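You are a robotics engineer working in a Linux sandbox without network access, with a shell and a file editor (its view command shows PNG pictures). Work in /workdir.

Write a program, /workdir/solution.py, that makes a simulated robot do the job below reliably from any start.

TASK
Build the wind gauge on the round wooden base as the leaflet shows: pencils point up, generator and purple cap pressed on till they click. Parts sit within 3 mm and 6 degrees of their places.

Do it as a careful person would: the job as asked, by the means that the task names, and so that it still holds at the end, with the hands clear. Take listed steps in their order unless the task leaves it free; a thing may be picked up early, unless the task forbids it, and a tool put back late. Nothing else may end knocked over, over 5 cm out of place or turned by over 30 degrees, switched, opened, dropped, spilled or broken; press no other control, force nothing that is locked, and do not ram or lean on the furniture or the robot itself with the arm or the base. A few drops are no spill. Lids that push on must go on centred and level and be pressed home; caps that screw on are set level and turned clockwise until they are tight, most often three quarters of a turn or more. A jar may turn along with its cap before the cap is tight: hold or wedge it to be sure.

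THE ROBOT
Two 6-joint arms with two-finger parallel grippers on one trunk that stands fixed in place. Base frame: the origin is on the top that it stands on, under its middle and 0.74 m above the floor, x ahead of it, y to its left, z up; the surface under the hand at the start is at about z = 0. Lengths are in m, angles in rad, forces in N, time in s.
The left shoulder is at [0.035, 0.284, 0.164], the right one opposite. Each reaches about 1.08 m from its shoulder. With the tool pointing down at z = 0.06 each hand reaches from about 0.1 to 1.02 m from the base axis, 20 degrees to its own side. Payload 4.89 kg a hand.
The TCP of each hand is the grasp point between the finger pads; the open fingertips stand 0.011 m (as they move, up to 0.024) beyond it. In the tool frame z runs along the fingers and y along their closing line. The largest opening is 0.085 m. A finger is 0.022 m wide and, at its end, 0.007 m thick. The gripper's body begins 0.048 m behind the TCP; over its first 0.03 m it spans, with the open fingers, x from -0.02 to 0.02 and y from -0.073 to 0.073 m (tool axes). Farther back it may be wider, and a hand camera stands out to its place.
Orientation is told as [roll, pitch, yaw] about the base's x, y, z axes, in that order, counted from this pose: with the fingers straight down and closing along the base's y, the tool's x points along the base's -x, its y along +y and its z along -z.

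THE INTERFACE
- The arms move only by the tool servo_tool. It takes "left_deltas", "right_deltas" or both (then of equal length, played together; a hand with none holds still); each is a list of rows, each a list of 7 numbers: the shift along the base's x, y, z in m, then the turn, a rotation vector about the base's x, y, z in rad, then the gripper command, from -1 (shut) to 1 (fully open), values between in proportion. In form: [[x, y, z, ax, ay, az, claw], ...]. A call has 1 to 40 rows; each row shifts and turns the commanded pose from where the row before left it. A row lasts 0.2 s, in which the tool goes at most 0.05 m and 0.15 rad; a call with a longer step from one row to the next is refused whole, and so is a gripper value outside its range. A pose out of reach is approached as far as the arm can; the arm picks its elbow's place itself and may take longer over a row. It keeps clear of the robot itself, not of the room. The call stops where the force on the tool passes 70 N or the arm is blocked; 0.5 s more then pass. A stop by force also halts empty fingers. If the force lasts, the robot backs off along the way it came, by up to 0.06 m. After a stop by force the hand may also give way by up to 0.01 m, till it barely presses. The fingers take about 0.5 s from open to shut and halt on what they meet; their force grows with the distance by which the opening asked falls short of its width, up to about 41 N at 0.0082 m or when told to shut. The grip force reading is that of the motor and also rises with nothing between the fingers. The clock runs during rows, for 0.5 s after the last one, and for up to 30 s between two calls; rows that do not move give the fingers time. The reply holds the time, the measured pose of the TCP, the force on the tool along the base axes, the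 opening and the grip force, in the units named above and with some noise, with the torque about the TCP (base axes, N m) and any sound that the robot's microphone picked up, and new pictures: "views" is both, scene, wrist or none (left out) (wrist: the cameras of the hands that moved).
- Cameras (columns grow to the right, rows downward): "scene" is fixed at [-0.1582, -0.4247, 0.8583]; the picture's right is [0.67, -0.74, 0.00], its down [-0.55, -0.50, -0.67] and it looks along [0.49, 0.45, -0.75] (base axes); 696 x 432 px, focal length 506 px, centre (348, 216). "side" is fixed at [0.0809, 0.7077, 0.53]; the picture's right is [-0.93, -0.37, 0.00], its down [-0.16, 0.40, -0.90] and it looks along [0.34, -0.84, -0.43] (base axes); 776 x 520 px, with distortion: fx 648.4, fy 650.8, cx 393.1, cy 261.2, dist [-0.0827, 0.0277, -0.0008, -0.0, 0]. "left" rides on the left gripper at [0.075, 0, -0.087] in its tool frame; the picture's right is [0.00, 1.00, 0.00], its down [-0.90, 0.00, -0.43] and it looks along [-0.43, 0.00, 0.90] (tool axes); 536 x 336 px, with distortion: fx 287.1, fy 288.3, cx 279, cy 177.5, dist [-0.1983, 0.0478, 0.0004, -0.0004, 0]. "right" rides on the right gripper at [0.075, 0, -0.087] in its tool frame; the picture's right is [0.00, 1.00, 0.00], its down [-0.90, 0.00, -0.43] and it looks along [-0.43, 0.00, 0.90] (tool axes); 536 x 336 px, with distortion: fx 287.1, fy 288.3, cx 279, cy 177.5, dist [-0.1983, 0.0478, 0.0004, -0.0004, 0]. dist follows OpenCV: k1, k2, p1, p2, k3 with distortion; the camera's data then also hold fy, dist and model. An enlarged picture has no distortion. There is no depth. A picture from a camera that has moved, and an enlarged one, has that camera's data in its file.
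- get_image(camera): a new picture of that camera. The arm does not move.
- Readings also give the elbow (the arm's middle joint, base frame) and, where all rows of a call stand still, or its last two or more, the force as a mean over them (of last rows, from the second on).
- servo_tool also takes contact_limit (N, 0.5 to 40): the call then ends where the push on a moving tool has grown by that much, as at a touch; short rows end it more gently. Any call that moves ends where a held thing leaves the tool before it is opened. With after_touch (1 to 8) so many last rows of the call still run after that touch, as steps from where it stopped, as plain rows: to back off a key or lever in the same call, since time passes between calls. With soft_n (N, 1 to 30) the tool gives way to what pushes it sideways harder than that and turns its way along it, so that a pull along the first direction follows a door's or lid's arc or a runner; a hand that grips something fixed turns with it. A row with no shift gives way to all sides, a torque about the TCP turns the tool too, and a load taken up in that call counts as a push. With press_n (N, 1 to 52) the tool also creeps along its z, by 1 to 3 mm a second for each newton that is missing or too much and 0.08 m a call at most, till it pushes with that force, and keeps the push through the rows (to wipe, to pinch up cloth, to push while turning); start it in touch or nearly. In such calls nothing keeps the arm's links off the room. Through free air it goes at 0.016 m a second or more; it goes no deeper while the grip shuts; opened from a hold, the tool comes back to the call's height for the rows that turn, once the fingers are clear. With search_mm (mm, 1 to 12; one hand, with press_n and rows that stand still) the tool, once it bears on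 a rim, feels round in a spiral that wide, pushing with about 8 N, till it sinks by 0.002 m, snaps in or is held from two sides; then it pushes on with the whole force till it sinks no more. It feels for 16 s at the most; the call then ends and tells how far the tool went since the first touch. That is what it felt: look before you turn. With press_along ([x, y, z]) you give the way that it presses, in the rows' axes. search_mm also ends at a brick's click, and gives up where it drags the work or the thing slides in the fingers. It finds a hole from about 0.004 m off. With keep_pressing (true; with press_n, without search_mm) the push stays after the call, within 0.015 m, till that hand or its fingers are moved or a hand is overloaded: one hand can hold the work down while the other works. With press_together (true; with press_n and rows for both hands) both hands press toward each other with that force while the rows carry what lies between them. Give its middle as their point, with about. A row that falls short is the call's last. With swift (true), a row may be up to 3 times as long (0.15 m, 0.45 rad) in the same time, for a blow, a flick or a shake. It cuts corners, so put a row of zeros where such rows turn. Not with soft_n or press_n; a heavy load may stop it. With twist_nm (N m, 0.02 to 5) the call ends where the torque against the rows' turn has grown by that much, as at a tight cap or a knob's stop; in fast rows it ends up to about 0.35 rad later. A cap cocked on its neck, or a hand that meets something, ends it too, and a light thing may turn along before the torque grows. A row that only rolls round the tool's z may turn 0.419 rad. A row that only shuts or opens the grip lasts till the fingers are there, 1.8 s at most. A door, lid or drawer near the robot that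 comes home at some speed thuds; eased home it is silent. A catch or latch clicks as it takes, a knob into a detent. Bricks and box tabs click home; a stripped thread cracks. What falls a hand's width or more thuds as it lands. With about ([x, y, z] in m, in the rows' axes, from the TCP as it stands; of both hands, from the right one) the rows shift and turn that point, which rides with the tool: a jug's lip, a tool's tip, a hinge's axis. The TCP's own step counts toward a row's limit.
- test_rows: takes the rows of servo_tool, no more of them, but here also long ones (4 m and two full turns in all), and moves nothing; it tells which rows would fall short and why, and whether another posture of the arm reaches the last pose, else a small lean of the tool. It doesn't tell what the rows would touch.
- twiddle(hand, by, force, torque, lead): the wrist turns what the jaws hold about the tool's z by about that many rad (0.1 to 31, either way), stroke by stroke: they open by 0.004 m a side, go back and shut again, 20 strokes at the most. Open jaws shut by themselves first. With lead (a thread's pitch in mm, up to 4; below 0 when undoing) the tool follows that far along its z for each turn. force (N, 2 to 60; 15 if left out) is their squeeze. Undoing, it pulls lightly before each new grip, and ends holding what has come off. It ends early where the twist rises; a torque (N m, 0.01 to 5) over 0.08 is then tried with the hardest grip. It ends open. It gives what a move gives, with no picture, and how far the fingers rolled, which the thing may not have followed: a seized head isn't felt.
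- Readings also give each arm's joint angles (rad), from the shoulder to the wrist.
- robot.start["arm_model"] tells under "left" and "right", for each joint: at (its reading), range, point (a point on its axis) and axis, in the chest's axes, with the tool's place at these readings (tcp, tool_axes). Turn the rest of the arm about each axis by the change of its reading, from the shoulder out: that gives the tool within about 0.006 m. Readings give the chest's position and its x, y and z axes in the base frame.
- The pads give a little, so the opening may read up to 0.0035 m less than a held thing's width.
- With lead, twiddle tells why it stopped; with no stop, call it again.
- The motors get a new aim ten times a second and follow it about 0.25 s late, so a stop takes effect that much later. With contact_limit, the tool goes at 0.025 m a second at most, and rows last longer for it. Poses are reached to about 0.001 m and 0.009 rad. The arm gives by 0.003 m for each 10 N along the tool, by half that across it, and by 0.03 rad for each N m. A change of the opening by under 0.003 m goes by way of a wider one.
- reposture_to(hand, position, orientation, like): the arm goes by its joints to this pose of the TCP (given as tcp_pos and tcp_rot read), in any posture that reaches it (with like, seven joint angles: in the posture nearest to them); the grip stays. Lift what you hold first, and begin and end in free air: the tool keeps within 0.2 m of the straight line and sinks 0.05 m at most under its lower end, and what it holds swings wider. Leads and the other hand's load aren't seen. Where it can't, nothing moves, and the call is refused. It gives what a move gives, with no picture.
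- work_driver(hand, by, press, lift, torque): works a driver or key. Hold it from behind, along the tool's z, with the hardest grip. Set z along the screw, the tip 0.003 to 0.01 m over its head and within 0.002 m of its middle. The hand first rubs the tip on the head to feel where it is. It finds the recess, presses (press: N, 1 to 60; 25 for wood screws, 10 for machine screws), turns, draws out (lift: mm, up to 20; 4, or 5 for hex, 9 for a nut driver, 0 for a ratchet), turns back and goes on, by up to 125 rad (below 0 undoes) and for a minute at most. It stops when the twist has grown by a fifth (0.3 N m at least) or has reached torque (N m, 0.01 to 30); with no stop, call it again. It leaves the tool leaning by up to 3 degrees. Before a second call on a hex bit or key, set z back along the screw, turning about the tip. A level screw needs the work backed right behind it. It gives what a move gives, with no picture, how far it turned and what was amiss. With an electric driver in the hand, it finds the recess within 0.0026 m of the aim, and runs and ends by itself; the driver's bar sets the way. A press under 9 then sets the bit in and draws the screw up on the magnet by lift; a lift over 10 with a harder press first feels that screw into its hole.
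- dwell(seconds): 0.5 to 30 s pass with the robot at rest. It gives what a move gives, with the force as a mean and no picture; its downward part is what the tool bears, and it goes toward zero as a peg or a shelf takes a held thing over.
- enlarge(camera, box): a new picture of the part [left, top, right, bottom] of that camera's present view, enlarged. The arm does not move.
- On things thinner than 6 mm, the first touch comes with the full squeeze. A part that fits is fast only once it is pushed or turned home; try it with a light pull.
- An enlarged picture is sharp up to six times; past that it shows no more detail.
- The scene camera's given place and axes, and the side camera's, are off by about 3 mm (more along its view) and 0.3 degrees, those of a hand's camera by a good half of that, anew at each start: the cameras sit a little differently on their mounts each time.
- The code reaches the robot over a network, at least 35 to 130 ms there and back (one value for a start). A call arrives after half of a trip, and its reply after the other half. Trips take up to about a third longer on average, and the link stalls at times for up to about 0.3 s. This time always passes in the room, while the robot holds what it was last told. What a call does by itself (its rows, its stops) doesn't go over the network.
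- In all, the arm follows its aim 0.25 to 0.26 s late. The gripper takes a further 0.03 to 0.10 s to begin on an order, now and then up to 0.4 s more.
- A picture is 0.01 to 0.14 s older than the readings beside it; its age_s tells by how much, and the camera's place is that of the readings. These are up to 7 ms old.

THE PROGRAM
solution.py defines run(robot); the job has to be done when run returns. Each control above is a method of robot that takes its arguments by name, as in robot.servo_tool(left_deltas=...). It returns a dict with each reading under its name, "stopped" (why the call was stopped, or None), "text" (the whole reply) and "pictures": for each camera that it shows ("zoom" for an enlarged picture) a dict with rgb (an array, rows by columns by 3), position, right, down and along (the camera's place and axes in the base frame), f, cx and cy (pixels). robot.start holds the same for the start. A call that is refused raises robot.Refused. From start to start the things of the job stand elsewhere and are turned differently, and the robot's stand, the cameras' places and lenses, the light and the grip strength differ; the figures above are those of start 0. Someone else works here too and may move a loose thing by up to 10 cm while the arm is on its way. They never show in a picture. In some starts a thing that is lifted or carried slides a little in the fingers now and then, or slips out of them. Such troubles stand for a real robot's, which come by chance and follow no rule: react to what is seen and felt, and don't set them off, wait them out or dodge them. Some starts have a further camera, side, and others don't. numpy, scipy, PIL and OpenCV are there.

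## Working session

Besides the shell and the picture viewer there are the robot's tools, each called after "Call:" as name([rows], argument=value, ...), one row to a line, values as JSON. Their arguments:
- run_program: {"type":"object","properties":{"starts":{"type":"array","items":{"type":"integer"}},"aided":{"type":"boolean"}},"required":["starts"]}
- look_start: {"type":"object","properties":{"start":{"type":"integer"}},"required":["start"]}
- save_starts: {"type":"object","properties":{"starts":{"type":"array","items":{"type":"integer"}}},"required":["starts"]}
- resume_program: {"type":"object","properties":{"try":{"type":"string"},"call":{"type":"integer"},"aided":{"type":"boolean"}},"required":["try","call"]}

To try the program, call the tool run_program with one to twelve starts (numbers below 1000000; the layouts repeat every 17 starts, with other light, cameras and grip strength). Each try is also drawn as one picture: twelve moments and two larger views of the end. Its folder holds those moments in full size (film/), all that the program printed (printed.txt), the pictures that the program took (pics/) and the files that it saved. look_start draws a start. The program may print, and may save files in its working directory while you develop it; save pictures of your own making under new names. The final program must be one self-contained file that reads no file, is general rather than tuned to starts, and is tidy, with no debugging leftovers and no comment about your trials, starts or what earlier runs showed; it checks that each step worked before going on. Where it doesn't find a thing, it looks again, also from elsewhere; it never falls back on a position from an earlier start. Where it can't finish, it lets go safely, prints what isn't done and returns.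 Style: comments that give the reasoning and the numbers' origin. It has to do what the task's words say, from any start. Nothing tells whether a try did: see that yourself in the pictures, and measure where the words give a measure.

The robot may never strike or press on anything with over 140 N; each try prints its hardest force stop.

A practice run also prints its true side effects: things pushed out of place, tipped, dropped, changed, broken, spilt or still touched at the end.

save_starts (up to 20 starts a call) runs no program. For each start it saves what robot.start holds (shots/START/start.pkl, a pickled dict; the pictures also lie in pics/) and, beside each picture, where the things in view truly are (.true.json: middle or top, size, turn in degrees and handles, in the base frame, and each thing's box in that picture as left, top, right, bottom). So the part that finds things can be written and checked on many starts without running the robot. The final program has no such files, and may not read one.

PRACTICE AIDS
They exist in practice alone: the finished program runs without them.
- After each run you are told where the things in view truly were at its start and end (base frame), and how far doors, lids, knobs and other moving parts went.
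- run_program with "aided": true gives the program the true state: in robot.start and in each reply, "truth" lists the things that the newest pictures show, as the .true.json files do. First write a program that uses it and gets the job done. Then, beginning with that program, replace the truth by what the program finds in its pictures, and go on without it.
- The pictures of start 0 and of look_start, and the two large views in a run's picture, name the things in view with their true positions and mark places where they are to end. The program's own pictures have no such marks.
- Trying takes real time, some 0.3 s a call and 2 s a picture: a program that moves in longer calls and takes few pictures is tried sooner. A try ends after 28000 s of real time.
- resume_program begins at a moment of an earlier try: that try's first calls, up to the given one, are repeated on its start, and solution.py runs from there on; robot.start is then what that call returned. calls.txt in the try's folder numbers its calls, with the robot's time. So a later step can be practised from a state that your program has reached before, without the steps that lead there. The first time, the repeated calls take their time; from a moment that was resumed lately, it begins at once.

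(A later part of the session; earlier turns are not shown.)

```bash
cd /workdir; cat src/55_grips.py src/60_eyes.py
```

```text
# --------------------------------------------------------------------------------------------
# Planning grips

TIP_GAP = 1.2 * MM  # left ahead of the fingertips; the arms stop within half of that
# How wide the fingers open on each side, what they keep from other things sideways, and its cost.
ALLOWANCES = ((4 * MM, 3 * MM, 0.0), (2 * MM, 1.2 * MM, 1.5))
STANDOFFS = np.array([0.04, 0.06, 0.09, 0.13])


@lru_cache(None)
def swept_boxes(shut, open_):
    """The lower and upper corners of boxes that hold the hand at two openings and between."""
    middles, halves = np.moveaxis([gripper_boxes(shut), gripper_boxes(open_)], 1, 0)
    return (middles - halves).min(0), (middles + halves).max(0)


def room_ahead(points, shut, open_, margin):
    """How far along its z a tool can come before it meets one of the points, given in its axes."""
    low, high = swept_boxes(shut, open_)
    x, y = points[:, 0], np.abs(points[:, 1])
    near = (x > low[:, 0].min() - margin) & (x < high[:, 0].max() + margin) & (y < high[:, 1].max() + margin)
    x, y, z = x[near], y[near], points[near, 2]
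    return min(z.min(initial=1.0, where=(x > x0 - margin) & (x < x1 + margin) & (y > y0 - margin) & (y < y1 + margin)) - z1
               for (x0, y0, _), (x1, y1, z1) in zip(low, high)) - TIP_GAP


class Grip:
    """A line along which a hand comes at a pinch. Its depth is the TCP's place on that line."""

    def __init__(self, kind, pinch, axes, offset):
        self.kind, self.pinch, self.width = kind, pinch, pinch.width
        self.axes, self.line = axes, axes @ shift(offset)
        spots = carry(inverse(self.line) @ pinch.pose, pinch.spots)
        self.spots = spots[np.abs(spots[:, 0]) < 10.5 * MM, ::2] - (0, tip_reach(self.width))
        # At least 8 mm of the pad lies on the part, to allow for a slide; over 25 gains nothing.
        first, last = self.spots[:, 1].min(initial=1), self.spots[:, 1].max(initial=-1)
        self.ideal = np.clip(last + 0.5 * MM, first + 8 * MM, first + 25 * MM)
        self.least_cost = self.cost(self.ideal)

    def cost(self, depth):
        """Grows as the pads' hold gets shorter, shallower or less central."""
        held = self.spots[self.spots[:, 1] < depth]
        if len(held) < 2:
            return np.inf
        extent, bite = length(np.ptp(held, axis=0)), depth - held[:, 1].min()
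        if extent < 3 * MM or bite < 1.8 * MM:
            return np.inf
        return (self.pinch.cost + (6 * MM / extent) ** 2 + (2.5 * MM / bite) ** 2
                + (held[:, 0].mean() / (10 * MM)) ** 2)

    @cached_property
    def deepest(self):
        """The best depth that the part itself leaves room for."""
        points = carry(inverse(self.line), self.kind.shape.points)
        return min(self.ideal, room_ahead(points, self.width + 3 * MM, self.width + 8 * MM, 1 * MM))


@lru_cache(None)
def grips_of(kind):
    """The grips on a part, in steps of 15 degrees round each pinch and of 4 mm across it."""
    grips = []
    for pinch, tilt, side in itertools.product(kind.pinches, np.arange(-165, 181, 15) * DEG, (0, np.pi)):
        mirrored = kind.sides % 2 == 0 and abs(pinch.pose[2, 1]) < 0.5 and not pinch.pose[:2, 3].any()
        if tilt >= 0 or not mirrored:  # else half a turn of the part gives the same grip
            axes = pinch.pose @ turn(Y, tilt) @ turn(Z, side)
            grips += [Grip(kind, pinch, axes, offset) for offset in np.arange(-8, 9) * 4 * MM]
    return [grip for grip in grips if grip.least_cost < 6]


@dataclass
class Hold:
    """A hand on a part at a site: the part's pose, turned to suit the grip, and the way in."""
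    hand: str
    grip: Grip
    part: np.ndarray
    depth: float
    gap: float
    standoff: float
    cost: float

    @property
    def in_part(self):
        return self.grip.line @ shift(z=self.depth)

    @property
    def tool(self):
        return self.part @ self.in_part

    @property
    def opening(self):
        return self.grip.width + 2 * self.gap


class Site:
    """A part's pose among its surroundings; tells how a hand can get at it there."""

    def __init__(self, rig, part, pose, lean_cost):
        self.rig, self.lean_cost = rig, lean_cost
        if part.kind.sides == ROUND and abs(pose[2, 2]) < 0.99:  # one pinch of a lying part is level
            pose = pose @ turn(Z, heading(pose[2, :2]))
        self.poses = pose @ part.kind.symmetries
        self.points = rig.world.points_near(carry(pose, part.shape.middle), [part])
        self.obstacles = rig.obstacles([part])
        self.known = {}

    def leans(self, grip):
        """For each of the part's like poses, what the tool's lean from the vertical costs."""
        angles = np.arccos(np.clip(-self.poses[:, 2, :3] @ grip.axes[:3, 2], -1, 1))
        return np.where(angles < 92 * DEG, self.lean_cost * (angles / (45 * DEG)) ** 2, np.inf)

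    def reaches(self, hand, grip):
        """The like poses at which the arm can take the grip, as (cost, pose, standoff), best first."""
        key = hand, id(grip.axes)
            leans = self.leans(grip)
            poses, leans = self.poses[np.isfinite(leans)], leans[np.isfinite(leans)]
            tools = poses @ grip.line @ shift(z=grip.ideal)
            ways = np.array([[tool @ shift(z=-back) for back in (0, *STANDOFFS)] for tool in tools])
            found = zip(leans, poses, *self.rig.standoffs(hand, ways, self.obstacles))
            self.known[key] = sorted(((lean + cost, pose, STANDOFFS[index]) for lean, pose, index, cost in found
                                      if np.isfinite(cost)), key=lambda reach: reach[0])

    def holds(self, hand, grip):
        """The holds with that grip, each as deep as the surroundings allow."""
        key = hand, grip
            self.known[key], best = [], np.inf
            for cost, pose, standoff in self.reaches(hand, grip):
                if cost + grip.cost(grip.deepest) >= best:
                    break
                points = carry(inverse(pose @ grip.line), self.points)
                for gap, margin, extra in ALLOWANCES:
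                    depth = min(grip.deepest, room_ahead(points, grip.width, grip.width + 2 * gap, margin))
                    if cost + extra + grip.cost(depth) < best:
                        best = cost + extra + grip.cost(depth)
                        self.known[key].append(Hold(hand, grip, pose, depth, gap, standoff, cost + extra))


def best_holds(kind, sites, hand, count, limit=np.inf):
    """The cheapest ways for a hand to have a part in one grip at all the sites.

    Each is its cost and a hold for each site.
    """
    found, bounds = [], []
    for grip in grips_of(kind):
        bounds.append((grip.least_cost + sum(site.leans(grip).min() for site in sites), grip))
    for bound, grip in sorted(bounds, key=lambda entry: entry[0]):
        if bound >= (found[count - 1][0] if len(found) >= count else limit):
            break
        if all(site.reaches(hand, grip) for site in sites) and np.isfinite(grip.cost(grip.deepest)):
            choices = []
            for holds in itertools.product(*(site.holds(hand, grip) for site in sites)):
                depth = min(hold.depth for hold in holds)
                choices.append((grip.cost(depth) + sum(hold.cost for hold in holds),
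                                [replace(hold, depth=depth) for hold in holds]))
            found += [choice for choice in sorted(choices, key=lambda choice: choice[0])[:1] if choice[0] < limit]
            found.sort(key=lambda choice: choice[0])
    return found[:count]


def passes(coming, staying):
    """Whether one hand can come to its hold on a part, or leave it, while the other has its own."""
    points = carry(inverse(coming.in_part) @ staying.in_part, gripper_points(staying.grip.width))
    return room_ahead(points, coming.grip.width, coming.opening, 4 * MM) > 3 * MM


def meeting(rig, part, giver, taker):
    """Where in the air two holds can be had at once, as (cost, giver, taker), or None."""
    towards = giver.in_part[:3, 2] + taker.in_part[:3, 2] + 0.01 * Z
    hanging = swing(towards, -Z) @ shift(*-(giver.in_part[:3, 3] + taker.in_part[:3, 3]) / 2)
    poses = np.array([shift(*spot) @ turn(Z, yaw) @ hanging
                      for spot in rig.world.meeting_spots() for yaw in np.arange(18) * 20 * DEG])
    obstacles, costs, reaches = rig.obstacles([part]), np.zeros(len(poses)), []
    for hold in giver, taker:
        ways = poses[:, None] @ hold.in_part @ np.array([shift(z=-back) for back in (0, 0.1)])
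        postures = rig.arms[hold.hand].joints(ways).reshape(len(poses), 2, 6)
        costs += rig.strain(postures[:, 0]) + 0 * postures[:, 1, 0]
        reaches.append(postures)
    for index in np.argsort(costs)[:np.isfinite(costs).sum()][:12]:
        gives, takes = (postures[index] for postures in reaches)
        gaps = [rig.clearance(giver.hand, gives, obstacles, takes[1]),
                rig.clearance(taker.hand, takes[0], obstacles, gives[1])]
        if np.concatenate(gaps).min() > 2 * rig.LEAST:
            return costs[index], *(replace(hold, part=poses[index], standoff=0.1) for hold in (giver, taker))
    return None


def plan_grips(rig, part, seat):
    """The holds that take a part to its seat: two of one hand, or two of each hand in turn."""
    here, there = Site(rig, part, part.pose, 0.5), Site(rig, part, seat, 2.0)
    plans = [plan for hand in HANDS for plan in best_holds(part.kind, [here, there], hand, 1, 12)]
    handover_cost = 4.0
    limit = min([cost for cost, _ in plans], default=np.inf) - handover_cost
    pairs = []
    for hand in HANDS if limit > 0 else ():
        takes = best_holds(part.kind, [there], other(hand), 40, limit)
        gives = best_holds(part.kind, [here], hand, 120, limit) if takes else []
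        pairs += [(first + second, give, take) for first, (give,) in gives for second, (take,) in takes]
    tries = 0
    for cost, give, take in sorted(pairs, key=lambda pair: pair[0]):
        if tries > 60 or cost + handover_cost > min([cost for cost, _ in plans], default=np.inf):
            break
        if passes(take, give) and passes(give, take):
            tries += 1
            found = meeting(rig, part, give, take)
            if found:
                plans.append((cost + handover_cost + found[0], [give, *found[1:], take]))
    return min(plans, key=lambda plan: plan[0], default=(np.inf, None))


def landing(part, held, opening):
    """How a held part is best laid down: a cost, and the tool's pose when it lies at the origin.

    It should come down low and level, so as not to topple, and as upright as may be.
    """
    middle = carry(held, part.shape.middle)
    points = np.r_[part.shape.hull @ held[:3, :3].T + middle, gripper_points(opening)]
    leans = np.arange(-54, 55, 3) * DEG
    tools = np.array([frame(TOOL_DOWN) @ turn(Y, lean) @ shift(*-middle) for lean in leans])
    heights = -np.min(tools[:, 2, :3] @ points.T + tools[:, 2, 3:], 1)
    poses = tools @ held
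    costs = 200 * heights + 8 * np.abs(slant(poses)) + leans ** 2
    if not part.kind.reversible:
        costs += 8 * np.maximum(-poses[:, 2, 2], 0)
    best = np.argmin(costs)
    return costs[best], shift(z=heights[best]) @ tools[best]


def plan_stopover(rig, part):
    """A good hold in which a part can be taken up to be laid down in the open, or None."""
    here = Site(rig, part, part.pose, 0.5)
    holds = [(cost + landing(part, inverse(hold.in_part), hold.grip.width)[0], hold)
             for hand in HANDS for cost, (hold,) in best_holds(part.kind, [here], hand, 200, 5)]
    return min(holds, key=lambda entry: entry[0], default=(0, None))[1]


PUSH = 0.04  # takes a part clear of what it leans on


def plan_push(rig, part):
    """How shut fingers can push a part into the open: the hand, its first pose and its shift; or None."""
    points, obstacles = part.points(), rig.obstacles([part])
    around = rig.world.points_near(part.middle, [part])

    def dislike(way):
        passed = points + np.linspace(0, PUSH, 6)[1:, None, None] * way
        blocked = sum(thing.shape.holds(carry(inverse(thing.pose), passed)).mean()
                      for thing in rig.world.near(part.middle, 0.1, [part]))
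        blocked += np.mean(passed[..., 2] < rig.world.floor(passed) - MM)
        return 30 * blocked - 100 * np.minimum(obstacles.distance(passed[-1]), 0.025).mean()

    options = []
    for way in sorted((slanted(90, bearing) for bearing in range(0, 360, 15)), key=dislike)[:8]:
        along, across = (points - part.middle) @ way, (points - part.middle) @ np.cross(Z, way)
        for aside, roll in itertools.product(np.arange(-4, 5) * 3 * MM, np.arange(4) * 90 * DEG):
            # Shut, the fingers span 22 by 28 mm, and 14 mm at their very tips.
            behind = along[np.abs(across - aside) < 0.017].min() - 0.017
            start = (shift(*part.middle) @ turn(Z, heading(way)) @ shift(behind, aside)
                     @ frame(TOOL_DOWN) @ turn(Z, roll))
            start = start @ shift(z=min(room_ahead(carry(inverse(start), around - gone * way), 0, 0, 2 * MM)
                                        for gone in np.linspace(0, PUSH + 0.01, 4)))
            bite = points[np.abs(across - aside) < 6 * MM, 2].max(initial=0) - start[2, 3] + tip_reach(0)
            for hand in HANDS if bite > 3 * MM else ():
                ways = np.array([[start @ shift(z=-back) for back in (0, *STANDOFFS)]])
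                cost = dislike(way) + 4 * MM / bite + abs(aside) / 0.01 + rig.standoffs(hand, ways, obstacles)[1][0]
                options += [(cost, hand, start, (PUSH + 0.01) * way)] if np.isfinite(cost) else []
    return min(options, key=lambda option: option[0])[1:] if options else None


# --------------------------------------------------------------------------------------------
# Looking

def ways_at(*tilts):
    return [slanted(tilt, bearing) for tilt in tilts for bearing in range(0, 360 if tilt else 1, 30)]


class Eyes:
    """Takes the hand cameras to where they see best, and measures things in their pictures."""

    def __init__(self, rig):
        self.rig, self.world = rig, rig.world
        self.recent = []  # the wide pictures of the present search
        self.blanks = []  # spots that caught the eye, but where no part was found

    def face(self, spot, ways, distances, dislike, hands=HANDS, still=None):
        """Bring a camera to see a spot from one of the ways, and return its hand.

        dislike(way, camera pose) is a cost. The hand named as still stays where it is.
        """
        rig, options = self.rig, []
        choices = list(itertools.product(ways, distances, np.arange(8) * 45 * DEG))
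        obstacles = rig.obstacles()
        for hand in hands:
            tools = np.array([rig.aim(hand, spot, *choice) for choice in choices])
            postures = rig.arms[hand].joints(tools)
            gaps = rig.clearance(hand, postures, obstacles, rig.posture(still) if still else None)
            for index in np.flatnonzero(gaps > rig.MARGIN):
                posture, camera = postures[index], tools[index] @ rig.mounts[hand]
                effort = length((posture - rig.posture(hand)) * (1, 1, 1, 0.5, 0.5, 0.25))
                options.append((0.5 * effort + rig.strain(posture) + dislike(choices[index][0], camera),
                                hand, posture, [(camera[:3, 3], spot)]))
        for _, hand, posture, sights in sorted(options, key=lambda option: option[0])[:30]:
            blocked = rig.sight_gap(hand, [posture], sights, Arm.INNER)[0] < 0
            aside = rig.posture(still) if still else rig.aside(other(hand), [posture], sights)
            with suppress(Setback):
                if aside is not None and not blocked and rig.travel({other(hand): aside, hand: posture}, still):
                    rig.rest()
                    return hand
        raise Setback("no camera can get a view of that spot")

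    def close_up(self, things, seen_from=(), zone=None, hands=HANDS, still=None, margin=0.008):
        """A picture of things (or of what of them is in a zone), from another way than the given views'."""
        points = np.concatenate([thing.points() for thing in things])
        normals = np.concatenate([thing.normals() for thing in things])
        if zone is not None:
            inside = length(points - zone[0]) < zone[1]
            points, normals = points[inside], normals[inside]
        spot, radius = (points.min(0) + points.max(0)) / 2, length(np.ptp(points, axis=0)) / 2
        some = slice(None, None, len(points) // 120 + 1)
        blockers = self.world.near(spot, 0.1)
        fixed = [self.rig.outline(still)] if still else []

        @lru_cache(None)
        def dislike_way(*way):
            shown = in_sight((points + 0.5 * MM * normals)[some], spot + 0.2 * np.array(way), fixed, blockers)
            area = np.mean(shown * np.maximum(normals[some] @ way, 0))
            alike = [(unit(view.eye - spot) @ way) ** 2 for view in seen_from]
            return -3 * np.log(area + 0.01) + 4 * max(alike, default=0)

        def dislike(way, camera):
            return dislike_way(*way) + 6 * length(camera[:3, 3] - spot)

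        hand = self.face(spot, ways_at(0, 30, 50, 68), (0.17, 0.22, 0.3), dislike, hands, still)
        return self.rig.snap(hand, points_round(spot, 0.8 * radius + margin))

    def refit(self, thing, views, reach=3 * MM, firmness=LOOSE):
        """Correct a thing's pose by the views. Returns how well each of them bears it out."""
        blockers = self.world.near(thing.middle, 0.12, [thing])
        pose = fit(thing.shape, thing.pose, views, reach, firmness, blockers)
        thing.pose = thing.kind.aligned(pose, thing.pose)
        return [each.mean() if len(each) > 10 else np.nan for each in support(thing.shape, pose, views, blockers)]

    # The base

    def start_pictures(self):
        """The start's pictures; and then, if more are wanted, those of the hands as they turn."""
        yield self.rig.robot.start["pictures"].values()
        for angle, hand in itertools.product((50, -100, 50), HANDS):
            self.rig.glide(hand, self.rig.pose(hand) @ turn(Z, angle * DEG), 0.025)
            yield self.rig.robot.get_image(camera=hand)["pictures"].values()

    def find_base(self):
        """Find the tower's base, and with it the room."""
        for pictures in self.start_pictures():
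            for spot in base_sightings(pictures)[:3]:
                self.world.foot = spot
                with suppress(Setback):
                    view = self.rig.snap(self.face(spot, ways_at(0, 15), (0.38,), lambda *_: 0), points_round(spot, 0.09))
                    base = recognise(BASE, "wood", [view], spot, self.world)
                    # The leaflet shows the base with one socket ahead; only then do the stops fit it.
                    pose = BASE.aligned(base.pose, turn(Z, -90 * DEG))
                    base = Thing(BASE, shift(*pose[:2, 3], MAT_TOP) @ turn(Z, heading(pose[:3, 0])))
                    if likeness(base, view, ()) > 0.25 and self.calibrate(base) > 0.55:
                        self.world.furnish(base)
                        return base
        raise Setback("the wooden base is nowhere to be seen")

    def calibrate(self, base):
        """Measure the base together with the errors of both cameras' mounts. Tells how well all agree."""
        spot, views = carry(base.pose, (0, 0, 0.025)), []
        self.world.foot = spot * (1, 1, 0)

        def alike(_, camera):
            return 3 * max([(np.trace(camera[:3, :3].T @ view.camera[:3, :3]) + 1) / 4
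                            for view in views if view.hand == hand], default=0)

        # Near and far views part a camera's shift from its tilt; slanted ones tell its depth.
        for hand in HANDS:
            for tilts, distances in ((0, 15), (0.38,)), ((45,), (0.25, 0.29)), ((0, 15), (0.2, 0.23)), ((45,), (0.25, 0.29)):
                self.face(spot, ways_at(*tilts), distances, alike, [hand])
                views.append(self.rig.snap(hand, points_round(spot, 0.055)))
        base.pose, self.rig.mount_errors = calibrate(base.shape, base.pose, views)
        return min(each.mean() for each in support(base.shape, base.pose, views))

    # The loose parts

    def update(self, part, views, likely=()):
        """Recognise a known part anew. Tells whether the first of the views shows it."""
        others = copy(self.world)
        others.things = [thing for thing in self.world.things if thing is not part]
        found = recognise(part.kind, part.colour, views, part.middle, others, [part.pose, *likely])
        part.pose, part.evidence = found.pose, found.evidence
        return not likeness(part, views[0], others.near(part.middle, 0.1)) < 0.5

    def inspect(self, part):
        """Measure a loose part in two close-ups, which are returned, and make sure of what lies round it."""
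        self.recent, views = [], []
        for margin in 0.02, 0.01:
            views.insert(0, self.close_up([part], views, margin=margin))
            if not self.update(part, views):
                self.world.forget(part)
                raise Setback(f"the {part.kind.name} is not where it was seen")
            self.review(views[0].hand, part.middle, part)
        return views

    def identify(self, hand, spot, colours, likely=()):
        """Enlarge a spot, and enter the part of one of the colours that shows there. Returns it, or None."""
        world, radius = self.world, max(length(KIT[colour][0].shape.half) for colour in colours)
        zoom = self.rig.snap(hand, points_round(spot, 1.2 * radius + 0.015))
        others = [view for view in self.recent if view.shows(points_round(spot, 0.02)).all()
                  and angle_between(view.eye - spot, zoom.eye - spot) > 12 * DEG]
        views = [zoom, *sorted(others, key=lambda view: length(view.eye - spot))[:2]]
        if colours == ("yellow",):
            likely = [*likely, *(thing.pose for thing in world.near(spot, 0.06) if thing.kind is HOLDER)]
        found = [recognise(KIT[colour][0], colour, views, spot, world, likely) for colour in colours]
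        for part in sorted(found, key=lambda part: -part.evidence):
            twins = [twin for twin in world.loose(part.colour)
                     if length(twin.middle - part.middle) < 1.8 * part.shape.half.min()]
            if twins:  # it was known already, but its pose left some of it unexplained
                self.update(twins[0], views, [part.pose])
                return twins[0]
            # The mat's lines and rim can pass for a grey part, with evidence of up to about 70.
            needed = 0 if part.colour not in GREYS else 40 if world.shortage(part.colour) > 0 else 75
            if part.evidence > needed and likeness(part, zoom, world.near(spot, 0.1)) > 0.55:
                weakest = min(world.loose(part.colour), key=lambda each: each.evidence, default=part)
                if world.shortage(part.colour) <= 0 and weakest.evidence < needed:
                    world.things.remove(weakest)
                world.things.append(part)
                return part
        return None

    def review(self, hand, around=None, spare=None):
        """Bring what is known of the loose parts up to date with a wide picture, which is returned.

        This may be limited to the surroundings of a spot, and may spare a part.
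        """
        world, view, tried = self.world, self.rig.snap(hand), []
        self.recent.append(view)

        def matters(spot):
            return in_field(view.camera, spot[None])[0] and (around is None or length(spot - around) < 0.13)

        def is_new(spot, colours):
            spots = tried + ([] if any(world.shortage(colour) > 0 for colour in colours) else self.blanks)
            return all(length(spot - each) > 0.012 for each in spots)

        for part in world.loose():
            if part is not spare and matters(part.middle):
                if likeness(part, view, world.near(part.middle, 0.1, [part])) < 0.4:
                    world.forget(part)
                    self.identify(hand, part.middle, (part.colour,), [part.pose])
        while news := [stray for stray in strays(view, world) if matters(stray[0]) and is_new(*stray)]:
            tried.append(news[0][0])
            if not self.identify(hand, *news[0]):
                self.blanks.append(tried[-1])
        return view

    def scan(self, spots, until=lambda: False):
        """Review the bench from above, place by place, until all the spots have shown or all is well."""
        self.recent = []
        while len(spots) and not until():
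            crowd = length(spots[:, None] - spots) < 0.11
            aimed = crowd[np.argmax(crowd.sum(1) + 30 * length(spots - spots.mean(0)))]
            middle = spots[aimed].mean(0)

            def uncovered(_, camera):  # by chance, a second scan looks from elsewhere
                return self.rig.random.random() / 2 - in_field(camera, spots).sum() / 30

            with suppress(Setback):
                view = self.review(self.face(middle, ways_at(0, 25), (0.34,), uncovered))
                spots = spots[~(view.shows(spots) & in_field(view.camera, spots))]
            away = length(spots - middle)
            spots = spots[away > max(0.04, away.min(initial=1))]

    def search(self):
        """Look for the missing parts: round where they were seen last, then all over, twice."""
        world, spots = self.world, self.world.work_area()
        for colour, around in list(world.last_seen.items()):
            self.scan(spots[length((spots - around)[:, :2]) < 0.14], lambda: world.shortage(colour) <= 0)
        world.last_seen = {}
        for _ in range(2):
            self.scan(spots, lambda: max(map(world.shortage, KIT)) <= 0)


def in_field(camera, spots):
    """Which spots a hand camera sees well: clear of the picture's rim and fingers, and not too flatly."""
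    local = carry(inverse(camera), spots)
    x, y = local[:, :2].T / np.maximum(local[:, 2], 0.01)
    return (np.abs(x) < 0.8) & (y > -0.48) & (y < 0.12) & (unit(camera[:3, 3] - spots)[:, 2] > 0.7)


def points_round(spot, radius):
    return spot + radius * np.r_[np.eye(3), -np.eye(3)]
```

```bash
cd /workdir; cat src/70_work.py dev/harness.py dev/t_full.py; cat dev/lg dev/pics.py dev/ld.py dev/py
```

```text
# --------------------------------------------------------------------------------------------
# The work

@dataclass(eq=False)
class Step:
    """One part's place, given in the frame of the part that carries it."""
    title: str
    colour: str
    carrier: "Step"
    place: np.ndarray
    travel: float  # from where the part begins to go in, down to its seat
    clicks: bool = False
    part: Thing = None  # once it is in place

    @property
    def kind(self):
        return KIT[self.colour][0]

    @property
    def seat(self):
        return self.carrier.part.pose @ self.place

    def miss(self, part):
        """How far a part's middle and its axes are from their place."""
        pose, seat = self.kind.aligned(part.pose, self.seat), self.seat
        return length(part.middle - carry(seat, part.shape.middle)), length(difference(seat, pose)[3:])


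def leaflet_steps(base):
    """The leaflet's steps in their order. The heights follow from the parts' sizes."""
    foot = Step("base", "wood", None, np.eye(4), 0, part=base)
    pencils = [Step(f"pencil {i + 1}", "yellow", foot, shift(*post * MM, 12 * MM), 20 * MM)
               for i, post in enumerate(POSTS)]
    sleeves = [Step(f"sleeve {i + 1}", "green", pencil, shift(z=20 * MM), 68 * MM)
               for i, pencil in enumerate(pencils)]
    deck = Step("deck", "blue", foot, shift(z=72 * MM), 28 * MM)
    generator = Step("generator", "metal", deck, shift(z=8 * MM), 12 * MM, clicks=True)
    hub = Step("hub", "orange", generator, shift(z=27.5 * MM), 35 * MM)
    scoops = [Step(f"scoop {i + 1}", "white" if i else "red", hub,
                   turn(Z, i * 90 * DEG) @ shift(8.3 * MM, 0, 10 * MM), 14 * MM) for i in range(4)]
    disc = Step("disc", "black", generator, shift(z=44.5 * MM), 18 * MM)
    cap = Step("cap", "purple", generator, shift(z=52.5 * MM), 10 * MM, clicks=True)
    return [*pencils, *sleeves, deck, generator, hub, *scoops, disc, cap]


class Builder:
    ATTEMPTS = 8  # at one step

    def __init__(self, robot):
        self.world = World()
        self.rig = Rig(robot, self.world)
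        self.eyes = Eyes(self.rig)
        self.steps = []

    # Picking up

    def choose(self, step):
        """A loose part for the step, its close-ups, and the holds that take it to its seat."""
        self.eyes.search()
        parts = sorted(self.world.loose(step.colour), key=lambda part: length(part.middle - step.seat[:3, 3]))
        for part in parts:
            views = self.eyes.inspect(part)
            holds = plan_grips(self.rig, part, step.seat)[1]
            if holds:
                return part, views, holds
        if not parts:
            raise Setback(f"there is no {step.kind.name} to be seen")
        self.loosen(parts[-1], views)
        raise Setback(f"the {step.kind.name} had to be moved to get a grip on it")

    def loosen(self, part, views):
        """Make a part easier to get at: lay it down anew in the open, or push it out of its corner."""
        rig = self.rig
        if hold := plan_stopover(rig, part):
            self.pick(part, hold, views)
            self.put_down(hold.hand)
        elif push := plan_push(rig, part):
            hand, start, way = push
            rig.order_fingers(hand, 0)
            rig.go(hand, shift(z=0.08) @ start, [start, moved(start, way)])
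            if rig.feel_to(hand, start) and rig.feel_to(hand, moved(start, way), 0.002):
                part.pose = moved(part.pose, PUSH * unit(way))
            rig.glide(hand, moved(rig.pose(hand), -3 * MM * unit(way)))
            self.let_go(hand, 0)

    def close_on(self, part, hold):
        """Bring the open fingers round a part and shut them."""
        rig, hand = self.rig, hold.hand
        tool = part.kind.aligned(part.pose, hold.part) @ hold.in_part
        rig.order_fingers(hand, hold.opening)
        if rig.glide(hand, tool @ shift(z=-0.03), wait=2, contact_limit=5) or not rig.feel_to(hand, tool):
            rig.withdraw(hand, -tool[:3, 2])
            raise Setback(f"the fingers met something on the way to the {part.kind.name}")
        rig.trim(hand, tool, -tool[:3, 2], tool[:3, 3], 0.7 * MM)
        rig.set_fingers(hand, 0)
        if not max(hold.grip.width - 4 * MM, 2 * MM) < rig.opening(hand) < hold.grip.width + 2 * MM:
            self.let_go(hand, hold.opening)
            raise Setback(f"the fingers did not close on the {part.kind.name} as planned")
        # The pads centre what they grip.
        held = inverse(rig.pose(hand)) @ part.kind.aligned(part.pose, hold.part)
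        rig.loads[hand] = part, shift(y=-(held @ hold.grip.pinch.pose)[1, 3]) @ held

    def pick(self, part, hold, views):
        rig, hand = self.rig, hold.hand
        rig.go(hand, hold.tool @ shift(z=-hold.standoff), [hold.tool])
        rig.rest()
        last_look = rig.snap(hand, part.corners(0.006))
        if self.eyes.refit(part, [last_look, *views], 1.5 * MM)[0] < 0.45:
            raise Setback(f"the {part.kind.name} has been moved")
        self.close_on(part, hold)
        rig.withdraw(hand, Z, 0.03)

    def let_go(self, hand, opening):
        self.rig.loads[hand] = None
        self.rig.set_fingers(hand, opening)
        self.rig.withdraw(hand, -self.rig.pose(hand)[:3, 2], 0.03)
        self.rig.order_fingers(hand, self.rig.IDLE_OPENING)

    def measure_held(self, hand, views):
        """Find how the part sits in the fingers now."""
        part, tool = self.rig.loads[hand][0], self.rig.pose(hand)
        # It can slide and turn between the pads, but hardly against them.
        firmness = stiffness((3 * MM, 0.5 * MM, 3 * MM), (2 * DEG, 8 * DEG, 2 * DEG), tool[:3, :3])
        scores = self.eyes.refit(part, views, 6 * MM, firmness)
        if not np.nanmin(scores) > 0.45:
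            raise Setback(f"the {part.kind.name} does not show in the fingers")
        self.rig.loads[hand] = part, inverse(tool) @ part.pose

    def hand_over(self, part, give, take):
        rig = self.rig
        postures = {give.hand: rig.arms[give.hand].joints(give.part @ inverse(rig.loads[give.hand][1]))[0],
                    take.hand: rig.arms[take.hand].joints(take.tool @ shift(z=-take.standoff))[0]}
        if np.isnan(list(postures.values())).any() or not rig.travel(postures):
            raise Setback("the hands cannot meet")
        rig.rest()
        self.measure_held(give.hand, [rig.snap(hand, part.corners(0.004)) for hand in HANDS])
        self.close_on(part, take)
        self.let_go(give.hand, give.opening)

    def put_down(self, hand):
        """Lay what a hand holds on a free spot of the mat."""
        rig, (part, held) = self.rig, self.rig.loads[hand]
        points = np.r_[carry(held, part.shape.points), gripper_points(rig.opening(hand) + 0.012)][::10]
        tool = landing(part, held, rig.opening(hand))[1]
        tools = np.array([shift(*spot) @ turn(Z, yaw * DEG) @ tool
                          for spot in self.world.free_spots() for yaw in range(0, 360, 30)])
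        postures, obstacles = rig.arms[hand].joints(tools), rig.obstacles()
        room = np.minimum(rig.clearance(hand, postures, obstacles, at_work=True), [
            obstacles.distance(carry(each, points)).min() for each in tools])
        tool = tools[np.argmax(np.minimum(room, 0.03) - 0.02 * rig.strain(postures))]
        rig.go(hand, shift(z=0.03 + part.radius) @ tool, [tool])
        rig.feel_to(hand, shift(z=0.008) @ tool)
        rig.press(hand, -Z, 2)
        self.let_go(hand, rig.opening(hand) + 0.012)

    def free_hands(self):
        """Leave both hands empty and in the clear."""
        for hand in HANDS:
            with suppress(Setback):
                if self.rig.clearance(hand, self.rig.posture(hand), self.rig.obstacles())[0] < self.rig.LEAST:
                    self.rig.withdraw(hand, Z)
                if self.rig.loads[hand]:
                    self.put_down(hand)
            if not self.rig.loads[hand]:
                self.rig.order_fingers(hand, self.rig.IDLE_OPENING)

    # Putting in place

    def over_seat(self, step, hand, like, height):
        """The tool's pose with its part at a height over the seat."""
        return moved(step.kind.aligned(step.seat, like), height * step.seat[:3, 2]) @ inverse(self.rig.loads[hand][1])

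    def bring(self, step, hold):
        """Carry the part to just over where it begins to go in."""
        rig, hand = self.rig, hold.hand
        poses = [self.over_seat(step, hand, hold.part, step.travel + more) for more in np.arange(1, 8) * 0.014]
        gaps = rig.clearance(hand, rig.arms[hand].joints(poses), rig.obstacles())
        rig.go(hand, poses[np.argmax(np.minimum(gaps, 3 * rig.LEAST))], [poses[0]])
        if not rig.feel_to(hand, poses[0], 0.005):
            raise Setback(f"the {step.kind.name} met something over its place")

    def remeasure(self, step, views):
        """Measure a part of the tower anew; what it carries goes along with it."""
        before = step.part.pose
        turns = (0.5 * DEG, 0.5 * DEG, 5 * DEG if step.part.kind is HUB else 0.5 * DEG)  # the hub can spin
        self.eyes.refit(step.part, views, 2 * MM, stiffness(0.5 * MM, turns))
        for each in self.steps:
            if each.carrier is step and each.part:
                each.part.pose = step.part.pose @ inverse(before) @ each.part.pose

    def take_aim(self, step, hand):
        """Measure the held part and what carries it, both in the same pictures."""
        rig, (part, _) = self.rig, self.rig.loads[hand]
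        carrier, mouth = step.carrier.part, carry(step.seat, (0, 0, step.travel))
        zone = (mouth + part.middle) / 2, length(mouth - part.middle) / 2 + max(part.radius, 0.02)
        rig.rest()
        views = [rig.snap(hand, np.r_[part.corners(0.004), points_round(mouth, 0.015)])]
        views.append(self.eyes.close_up([part, carrier], views, zone, [other(hand)], still=hand))
        rig.check_load(hand)
        self.measure_held(hand, views)
        self.remeasure(step.carrier, views)

    def insert(self, step, hand):
        """Lower the part into its seat. Tells whether it went in."""
        rig, (part, _) = self.rig, self.rig.loads[hand]
        down = -step.seat[:3, 2]

        def over(height):
            return self.over_seat(step, hand, part.pose, height)

        rig.feel_to(hand, over(step.travel + 4 * MM))
        rig.trim(hand, over(0), down, carry(step.seat, (0, 0, step.travel)), 0.25 * MM)
        if step.travel > 0.025:
            rig.feel_to(hand, over(3 * MM), 0.003)
        sounds = rig.press(hand, down, 4)
        entered = (over(0)[:3, 3] - rig.pose(hand)[:3, 3]) @ down < step.travel - 4 * MM
        for force in (10, 18, 28, 40) if step.clicks and entered else ():
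            if "snap" not in sounds:
                sounds += rig.press(hand, down, force)
        if entered and (not step.clicks or "snap" in sounds):
            return True
        rig.glide(hand, over(step.travel + 0.014), 0.004)
        return False

    def check(self, step, part):
        """Measure a part that has been put in place, and count the step as done if it sits well."""
        self.rig.rest()
        views = [self.rig.snap(hand, part.corners(0.012)) for hand in HANDS]
        self.remeasure(step.carrier, views)
        scores = self.eyes.refit(part, views, 4 * MM, stiffness(3 * MM, 3 * DEG))
        if not np.nanmin(scores) > 0.5:
            self.eyes.inspect(part)
        distance, angle = step.miss(part)
        if distance > 2.5 * MM or angle > 5 * DEG:
            raise Setback(f"the {part.kind.name} sits {distance / MM:.1f} mm and {angle / DEG:.1f} degrees off")
        part.pose, part.loose, step.part = part.kind.aligned(part.pose, step.seat), False, part

    def attempt(self, step):
        part, views, holds = self.choose(step)
        self.pick(part, holds[0], views)
        if len(holds) > 2:
            self.hand_over(part, *holds[1:3])
        hold = holds[-1]
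        self.bring(step, hold)
        for _ in range(3):
            self.take_aim(step, hold.hand)
            if self.insert(step, hold.hand):
                break
        else:
            raise Setback(f"the {part.kind.name} does not go in")
        self.let_go(hold.hand, hold.opening)
        self.check(step, part)

    # The whole job

    def survey(self):
        self.steps = leaflet_steps(self.eyes.find_base())
        self.eyes.scan(self.world.work_area())
        self.eyes.search()
        self.world.unseen = []

    def accomplish(self, step):
        """Try a step until it is done. Tells whether it is."""
        for _ in range(self.ATTEMPTS):
            try:
                self.attempt(step)
                return True
            except (Setback, self.rig.robot.Refused) as setback:
                print(f"{step.title}: {setback}")
                self.free_hands()
        return False

    def stand_back(self):
        for hand in HANDS:
            with suppress(Setback):
                any(self.rig.travel({hand: posture}) for posture in self.rig.retreats(hand)[:5])



import pickle,time,sys,io,traceback,os
LOG=open('log.txt','w',buffering=1)
def log(*a): print(*a,file=LOG)
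np.set_printoptions(precision=2,suppress=True,linewidth=200)
KINDS={k.name:k for k in [BASE,HOLDER,PEG,STAND,STOPS,*[v[0] for v in KIT.values()]]}
class Proxy:
    def __init__(s,robot,n0=0): s._r=robot; s.start=robot.start; s.Refused=robot.Refused; s.n=n0; s.pics=0; s.t=0; s.truth={}; s.seen={}
    def __getattr__(s,name):
        f=getattr(s._r,name)
        def call(**kw):
            t=time.time(); r=f(**kw); s.t+=time.time()-t
            s.n+=1
            if name=='enlarge': s.pics+=1; s.truth=r.get('truth'); s.seen.update({(t['name'],tuple(t['centre'])):t for t in s.truth or [] if 'centre' in t})
            elif name=='servo_tool':
                h='left' if 'left_deltas' in kw else 'right'; rows=np.array(kw[h+'_deltas'])
                o={k:v for k,v in kw.items() if 'deltas' not in k and k!='press_along'}
                log(f"   #{s.n} t{r['time']} {h[0]} {len(rows)}r d{rows[:,:3].sum(0)*1000} c{rows[-1,6]:.2f} {o} -> {np.array(r[h+'_tcp_pos'])*1000} F{r.get(h+'_mean force',r[h+'_ft_force'])} op{r[h+'_opening']*1000:.1f}",r['stopped'] or '')
            if 'text' in r and name!='enlarge':
                extra=[l for l in r['text'].split('\n') if not l.startswith(('time','left_','right_','chest','left joints','right joints','truth'))]
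                if extra: log('      TEXT',extra,[k for k in r if not k.startswith(('left','right','chest')) and k not in('time','text','pictures','stopped','truth')])
            return r
        return call
class Pk(pickle.Pickler):
    def persistent_id(s,o):
        if isinstance(o,Kind): return ('k',o.name)
        if isinstance(o,Shape): return ('s',[k.name for k in KINDS.values() if k.shape is o][0])
        if isinstance(o,Proxy): return ('r',0)
        if isinstance(o,type) and o.__name__ in globals() and globals()[o.__name__] is o and o.__module__==Kind.__module__: return ('c',o.__name__)
def save(obj,path):
    with open(path,'wb') as f: Pk(f).dump(obj)
def load(path,robot=None):
    class U(pickle.Unpickler):
        def persistent_load(s,p): return {'k':lambda:KINDS[p[1]],'s':lambda:KINDS[p[1]].shape,'r':lambda:robot,'c':lambda:globals()[p[1]]}[p[0]]()
    return U(open(path,'rb')).load()
View.__getstate__=lambda s:{k:(np.uint8(v) if k=='rgb' else v) for k,v in s.__dict__.items() if k in('rgb','hand','arms','told','camera','focal','centre')}
View.__setstate__=lambda s,d:s.__dict__.update({**d,'rgb':np.float32(d['rgb'])})
def d6(a,b): d=difference(a,b); return np.r_[d[:3]/MM,d[3:]/DEG]
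def overlay(view,shape,pose,blockers):
    pts,tg=view.edges_of(shape,pose,blockers); img=cv2.resize(np.uint8(view.rgb),None,fx=2,fy=2,interpolation=cv2.INTER_CUBIC)
    if len(pts):
        for p,q in zip(view.project(carry(pose,pts))[0],support(shape,pose,[view],blockers)[0]):
            cv2.circle(img,tuple(np.int32(((p+0.5)*2-0.5)*16)),14,(255,0,255) if q<0.4 else (0,255,0),-1,cv2.LINE_AA,4)
    return img
CUR={}
def wrap(cls,name,after=None,before=None):
    f=getattr(cls,name)
    def g(s,*a,**k):
        if before: before(s,*a,**k)
        else: log(' >',name)
        r=f(s,*a,**k)
        if after: after(r,s,*a,**k)
        return r
    setattr(cls,name,g)
def _refit(r,s,thing,views,*a,**k):
    n=CUR['robot'].n; CUR['k']=CUR.get('k',0)+1; tag=f"fit{n:03d}_{CUR['k']}_{thing.kind.name}"
    log(f"   {tag} moved{d6(CUR['p'],thing.pose)} at{thing.pose[:3,3]*1000} tilt{np.degrees(angle_between(thing.pose[:3,2],Z)):.1f} sc{np.array(r)}")
    bl=s.world.near(thing.middle,0.12,[thing])
    cv2.imwrite(tag+'.jpg',np.hstack([cv2.resize(overlay(v,thing.shape,thing.pose,bl),(804,498),interpolation=cv2.INTER_AREA) for v in views])[...,::-1])
    save((thing.kind,CUR['p'],thing.pose,views,a,k,bl),tag+'.pkl')
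wrap(Eyes,'refit',_refit,lambda s,t,*a,**k:CUR.update(p=t.pose))
for _n in ('pick','close_on','let_go','hand_over','bring','take_aim','insert','put_down','free_hands'): wrap(Builder,_n)
for _n in ('inspect','scan'): wrap(Eyes,_n)
wrap(Builder,'check',lambda r,s,step,part:log('  CHECK',step.title,d6(step.seat,part.pose)))
def _init(s,*a): log('  SETBACK',*a); Exception.__init__(s,*a)
Setback.__init__=_init
def desc(h):
    T=h.tool; return f"{h.hand} w{h.grip.width/MM:.0f} lean{np.degrees(angle_between(T[:3,2],-Z)):.0f} az{np.degrees(heading(T[:3,0])):.0f} tip{carry(h.in_part,[0,0,tip_reach(h.grip.width)])/MM} gap{h.gap/MM:.0f} so{h.standoff} c{h.cost:.1f}+{h.grip.cost(h.depth):.1f}"
_plan=plan_grips
def plan_grips(*a,**k):
    t=time.time(); c,holds=_plan(*a,**k); log(f' plan {c:.1f} {time.time()-t:.1f}s')
    for h in holds or []: log('    ',desc(h))
    return c,holds

TK={'half pencil':PENCIL,'spacer sleeve':SLEEVE,'tower deck':DECK,'rotor hub':HUB,'wind scoop':SCOOP,'locking disc':DISC,'small generator':GENERATOR,'spindle cap':CAP}
def terr(th,truth):
    c=[np.array(t['centre']) for t in truth if TK.get(t['name']) is th.kind]
    return min([length(carry(p,th.shape.middle)-x) for p in th.pose@th.kind.symmetries for x in c],default=1)*1000
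_rec=recognise
def recognise(kind,colour,views,spot,world,likely=()):
    t=time.time(); th=_rec(kind,colour,views,spot,world,likely); ev=th.evidence; bl=world.near(spot,0.1)
    CUR['k']=CUR.get('k',0)+1; tag=f"rec{CUR['robot'].n:03d}_{CUR['k']}_{colour}"
    log(f"   {tag} at{th.middle*1000} tilt{np.degrees(angle_between(th.pose[:3,2],Z)):.0f} ev{ev:.0f} like{np.array([likeness(th,v,bl) for v in views])} err{terr(th,CUR['robot'].seen.values()):.1f} t{time.time()-t:.1f}")
    cv2.imwrite(tag+'.jpg',np.hstack([cv2.resize(overlay(v,th.shape,th.pose,bl),(536,332),interpolation=cv2.INTER_AREA) for v in views])[...,::-1])
    save((kind,colour,views,spot,world,likely),tag+'.pkl')
    return th

RESUME=''
STOP=15
def run(robot):
    t0=time.time()
    if RESUME:
        p=Proxy(robot,int(RESUME.split('_')[-1][:-4])); b,p.start=load(RESUME,p); b.rig.reading={**b.rig.reading,**robot.start}; CUR['robot']=p
    else:
        p=Proxy(robot); CUR['robot']=p; b=Builder(p)
    w=b.world
    try:
        if not RESUME:
            b.survey(); log('survey short',{c:w.shortage(c) for c in KIT if w.shortage(c)},[(t.colour,round(terr(t,p.seen.values()))) for t in w.loose() if terr(t,p.seen.values())>3])
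        for step in b.steps[:STOP]:
            if step.part: continue
            b.eyes.recent=[]; save((b,p.start),f'ck_{p.n}.pkl'); log('=====',step.title,'call',p.n,'pics',p.pics,'real',round(time.time()-t0),'in calls',round(p.t))
            if not b.accomplish(step): break
        b.eyes.recent=[]; save((b,p.start),f'ck_{p.n}.pkl')
        b.stand_back()
    except Exception: print(traceback.format_exc()[-300:]); traceback.print_exc(file=LOG)
    log('end call',p.n,'pics',p.pics,'real',round(time.time()-t0),'in calls',round(p.t))
    print('done',sum(bool(s.part) for s in b.steps))
#!/bin/bash
# usage: lg RUN_START 'from' 'to' [all]
f=/workdir/runs/${1/_/_start}/log.txt
if [ -n "$4" ]; then sed -n "/$2/,/$3/p" $f | cut -c1-200; else sed -n "/$2/,/$3/p" $f | grep -E "rec|fit|SETB|====|CHECK|TEXT|plan|lean" | grep -v "^   #" | cut -c1-170; fi
import sys,cv2,glob,numpy as np
# usage: pics.py run tag tag ... -> /tmp/o.png (each overlay strip on its own row, 2 per row if narrow)
W=int(sys.argv[1]); tiles=[]
for a in sys.argv[2:]:
    a,*sel=a.split(':'); run,tag=a.split('/')
    f=sorted(glob.glob(f'/workdir/runs/{run.replace("_","_start")}/{tag}*.jpg'))[0]; im=cv2.imread(f); w=804 if 'fit' in f.split('/')[-1] else 536
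    for i in range(im.shape[1]//w):
        if sel and str(i) not in sel[0]: continue
        t=cv2.resize(im[:,i*w:(i+1)*w],(W,int(W*.62)),interpolation=cv2.INTER_AREA); cv2.putText(t,f'{a} {i}',(4,14),0,.45,(0,255,255),1); tiles.append(t)
c=1500//W
while len(tiles)%c and len(tiles)>c: tiles.append(tiles[0]*0)
cv2.imwrite('/tmp/o.png',np.vstack([np.hstack(tiles[i:i+c]) for i in range(0,len(tiles),c)]))
import sys,pickle,time,glob
sys.path.insert(0,'/workdir/dev')
import os
_cwd=os.getcwd(); os.chdir('/tmp')
exec(compile(open('/workdir/dev/lib.py').read()+open('/workdir/dev/harness.py').read().split("CUR={}")[0],'/workdir/dev/lib.py','exec'))
os.chdir(_cwd)
from sheet import sheet
def ov(view,things,scale=2,crop=None,blockers=()):
    img=cv2.resize(np.uint8(view.rgb),None,fx=scale,fy=scale,interpolation=cv2.INTER_CUBIC); allp=[]
    for shape,pose in things:
        pts,tg=view.edges_of(shape,pose,blockers)
        if not len(pts): continue
        px=view.project(carry(pose,pts))[0]; allp.append(px)
        for p,q in zip(px,support(shape,pose,[view],blockers)[0]):
            cv2.circle(img,tuple(np.int32(((p+0.5)*scale-0.5)*16)),14,(255,0,255) if q<0.4 else (0,255,0),-1,cv2.LINE_AA,4)
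    if crop and allp:
        allp=np.concatenate(allp); lo=np.maximum((allp.min(0)-crop)*scale,0).astype(int); hi=((allp.max(0)+crop)*scale).astype(int)
        img=img[lo[1]:hi[1],lo[0]:hi[0]]
    return img
def show(imgs,out='/tmp/o.png',cols=3,w=640,h=400): sheet([np.ascontiguousarray(np.uint8(i)[...,::-1]) for i in imgs],out,cols,w,h)
def survey(n): return load(f'/workdir/dev/survey{n}.pkl')
SURVEYS=[1,2,4,5,6,7,8,10,11,12,14,15,16]
#!/bin/bash
cd /workdir; PYTHONPATH=/workdir/dev:$PYTHONPATH OMP_NUM_THREADS=1 OPENBLAS_NUM_THREADS=1 exec python "$@"
```

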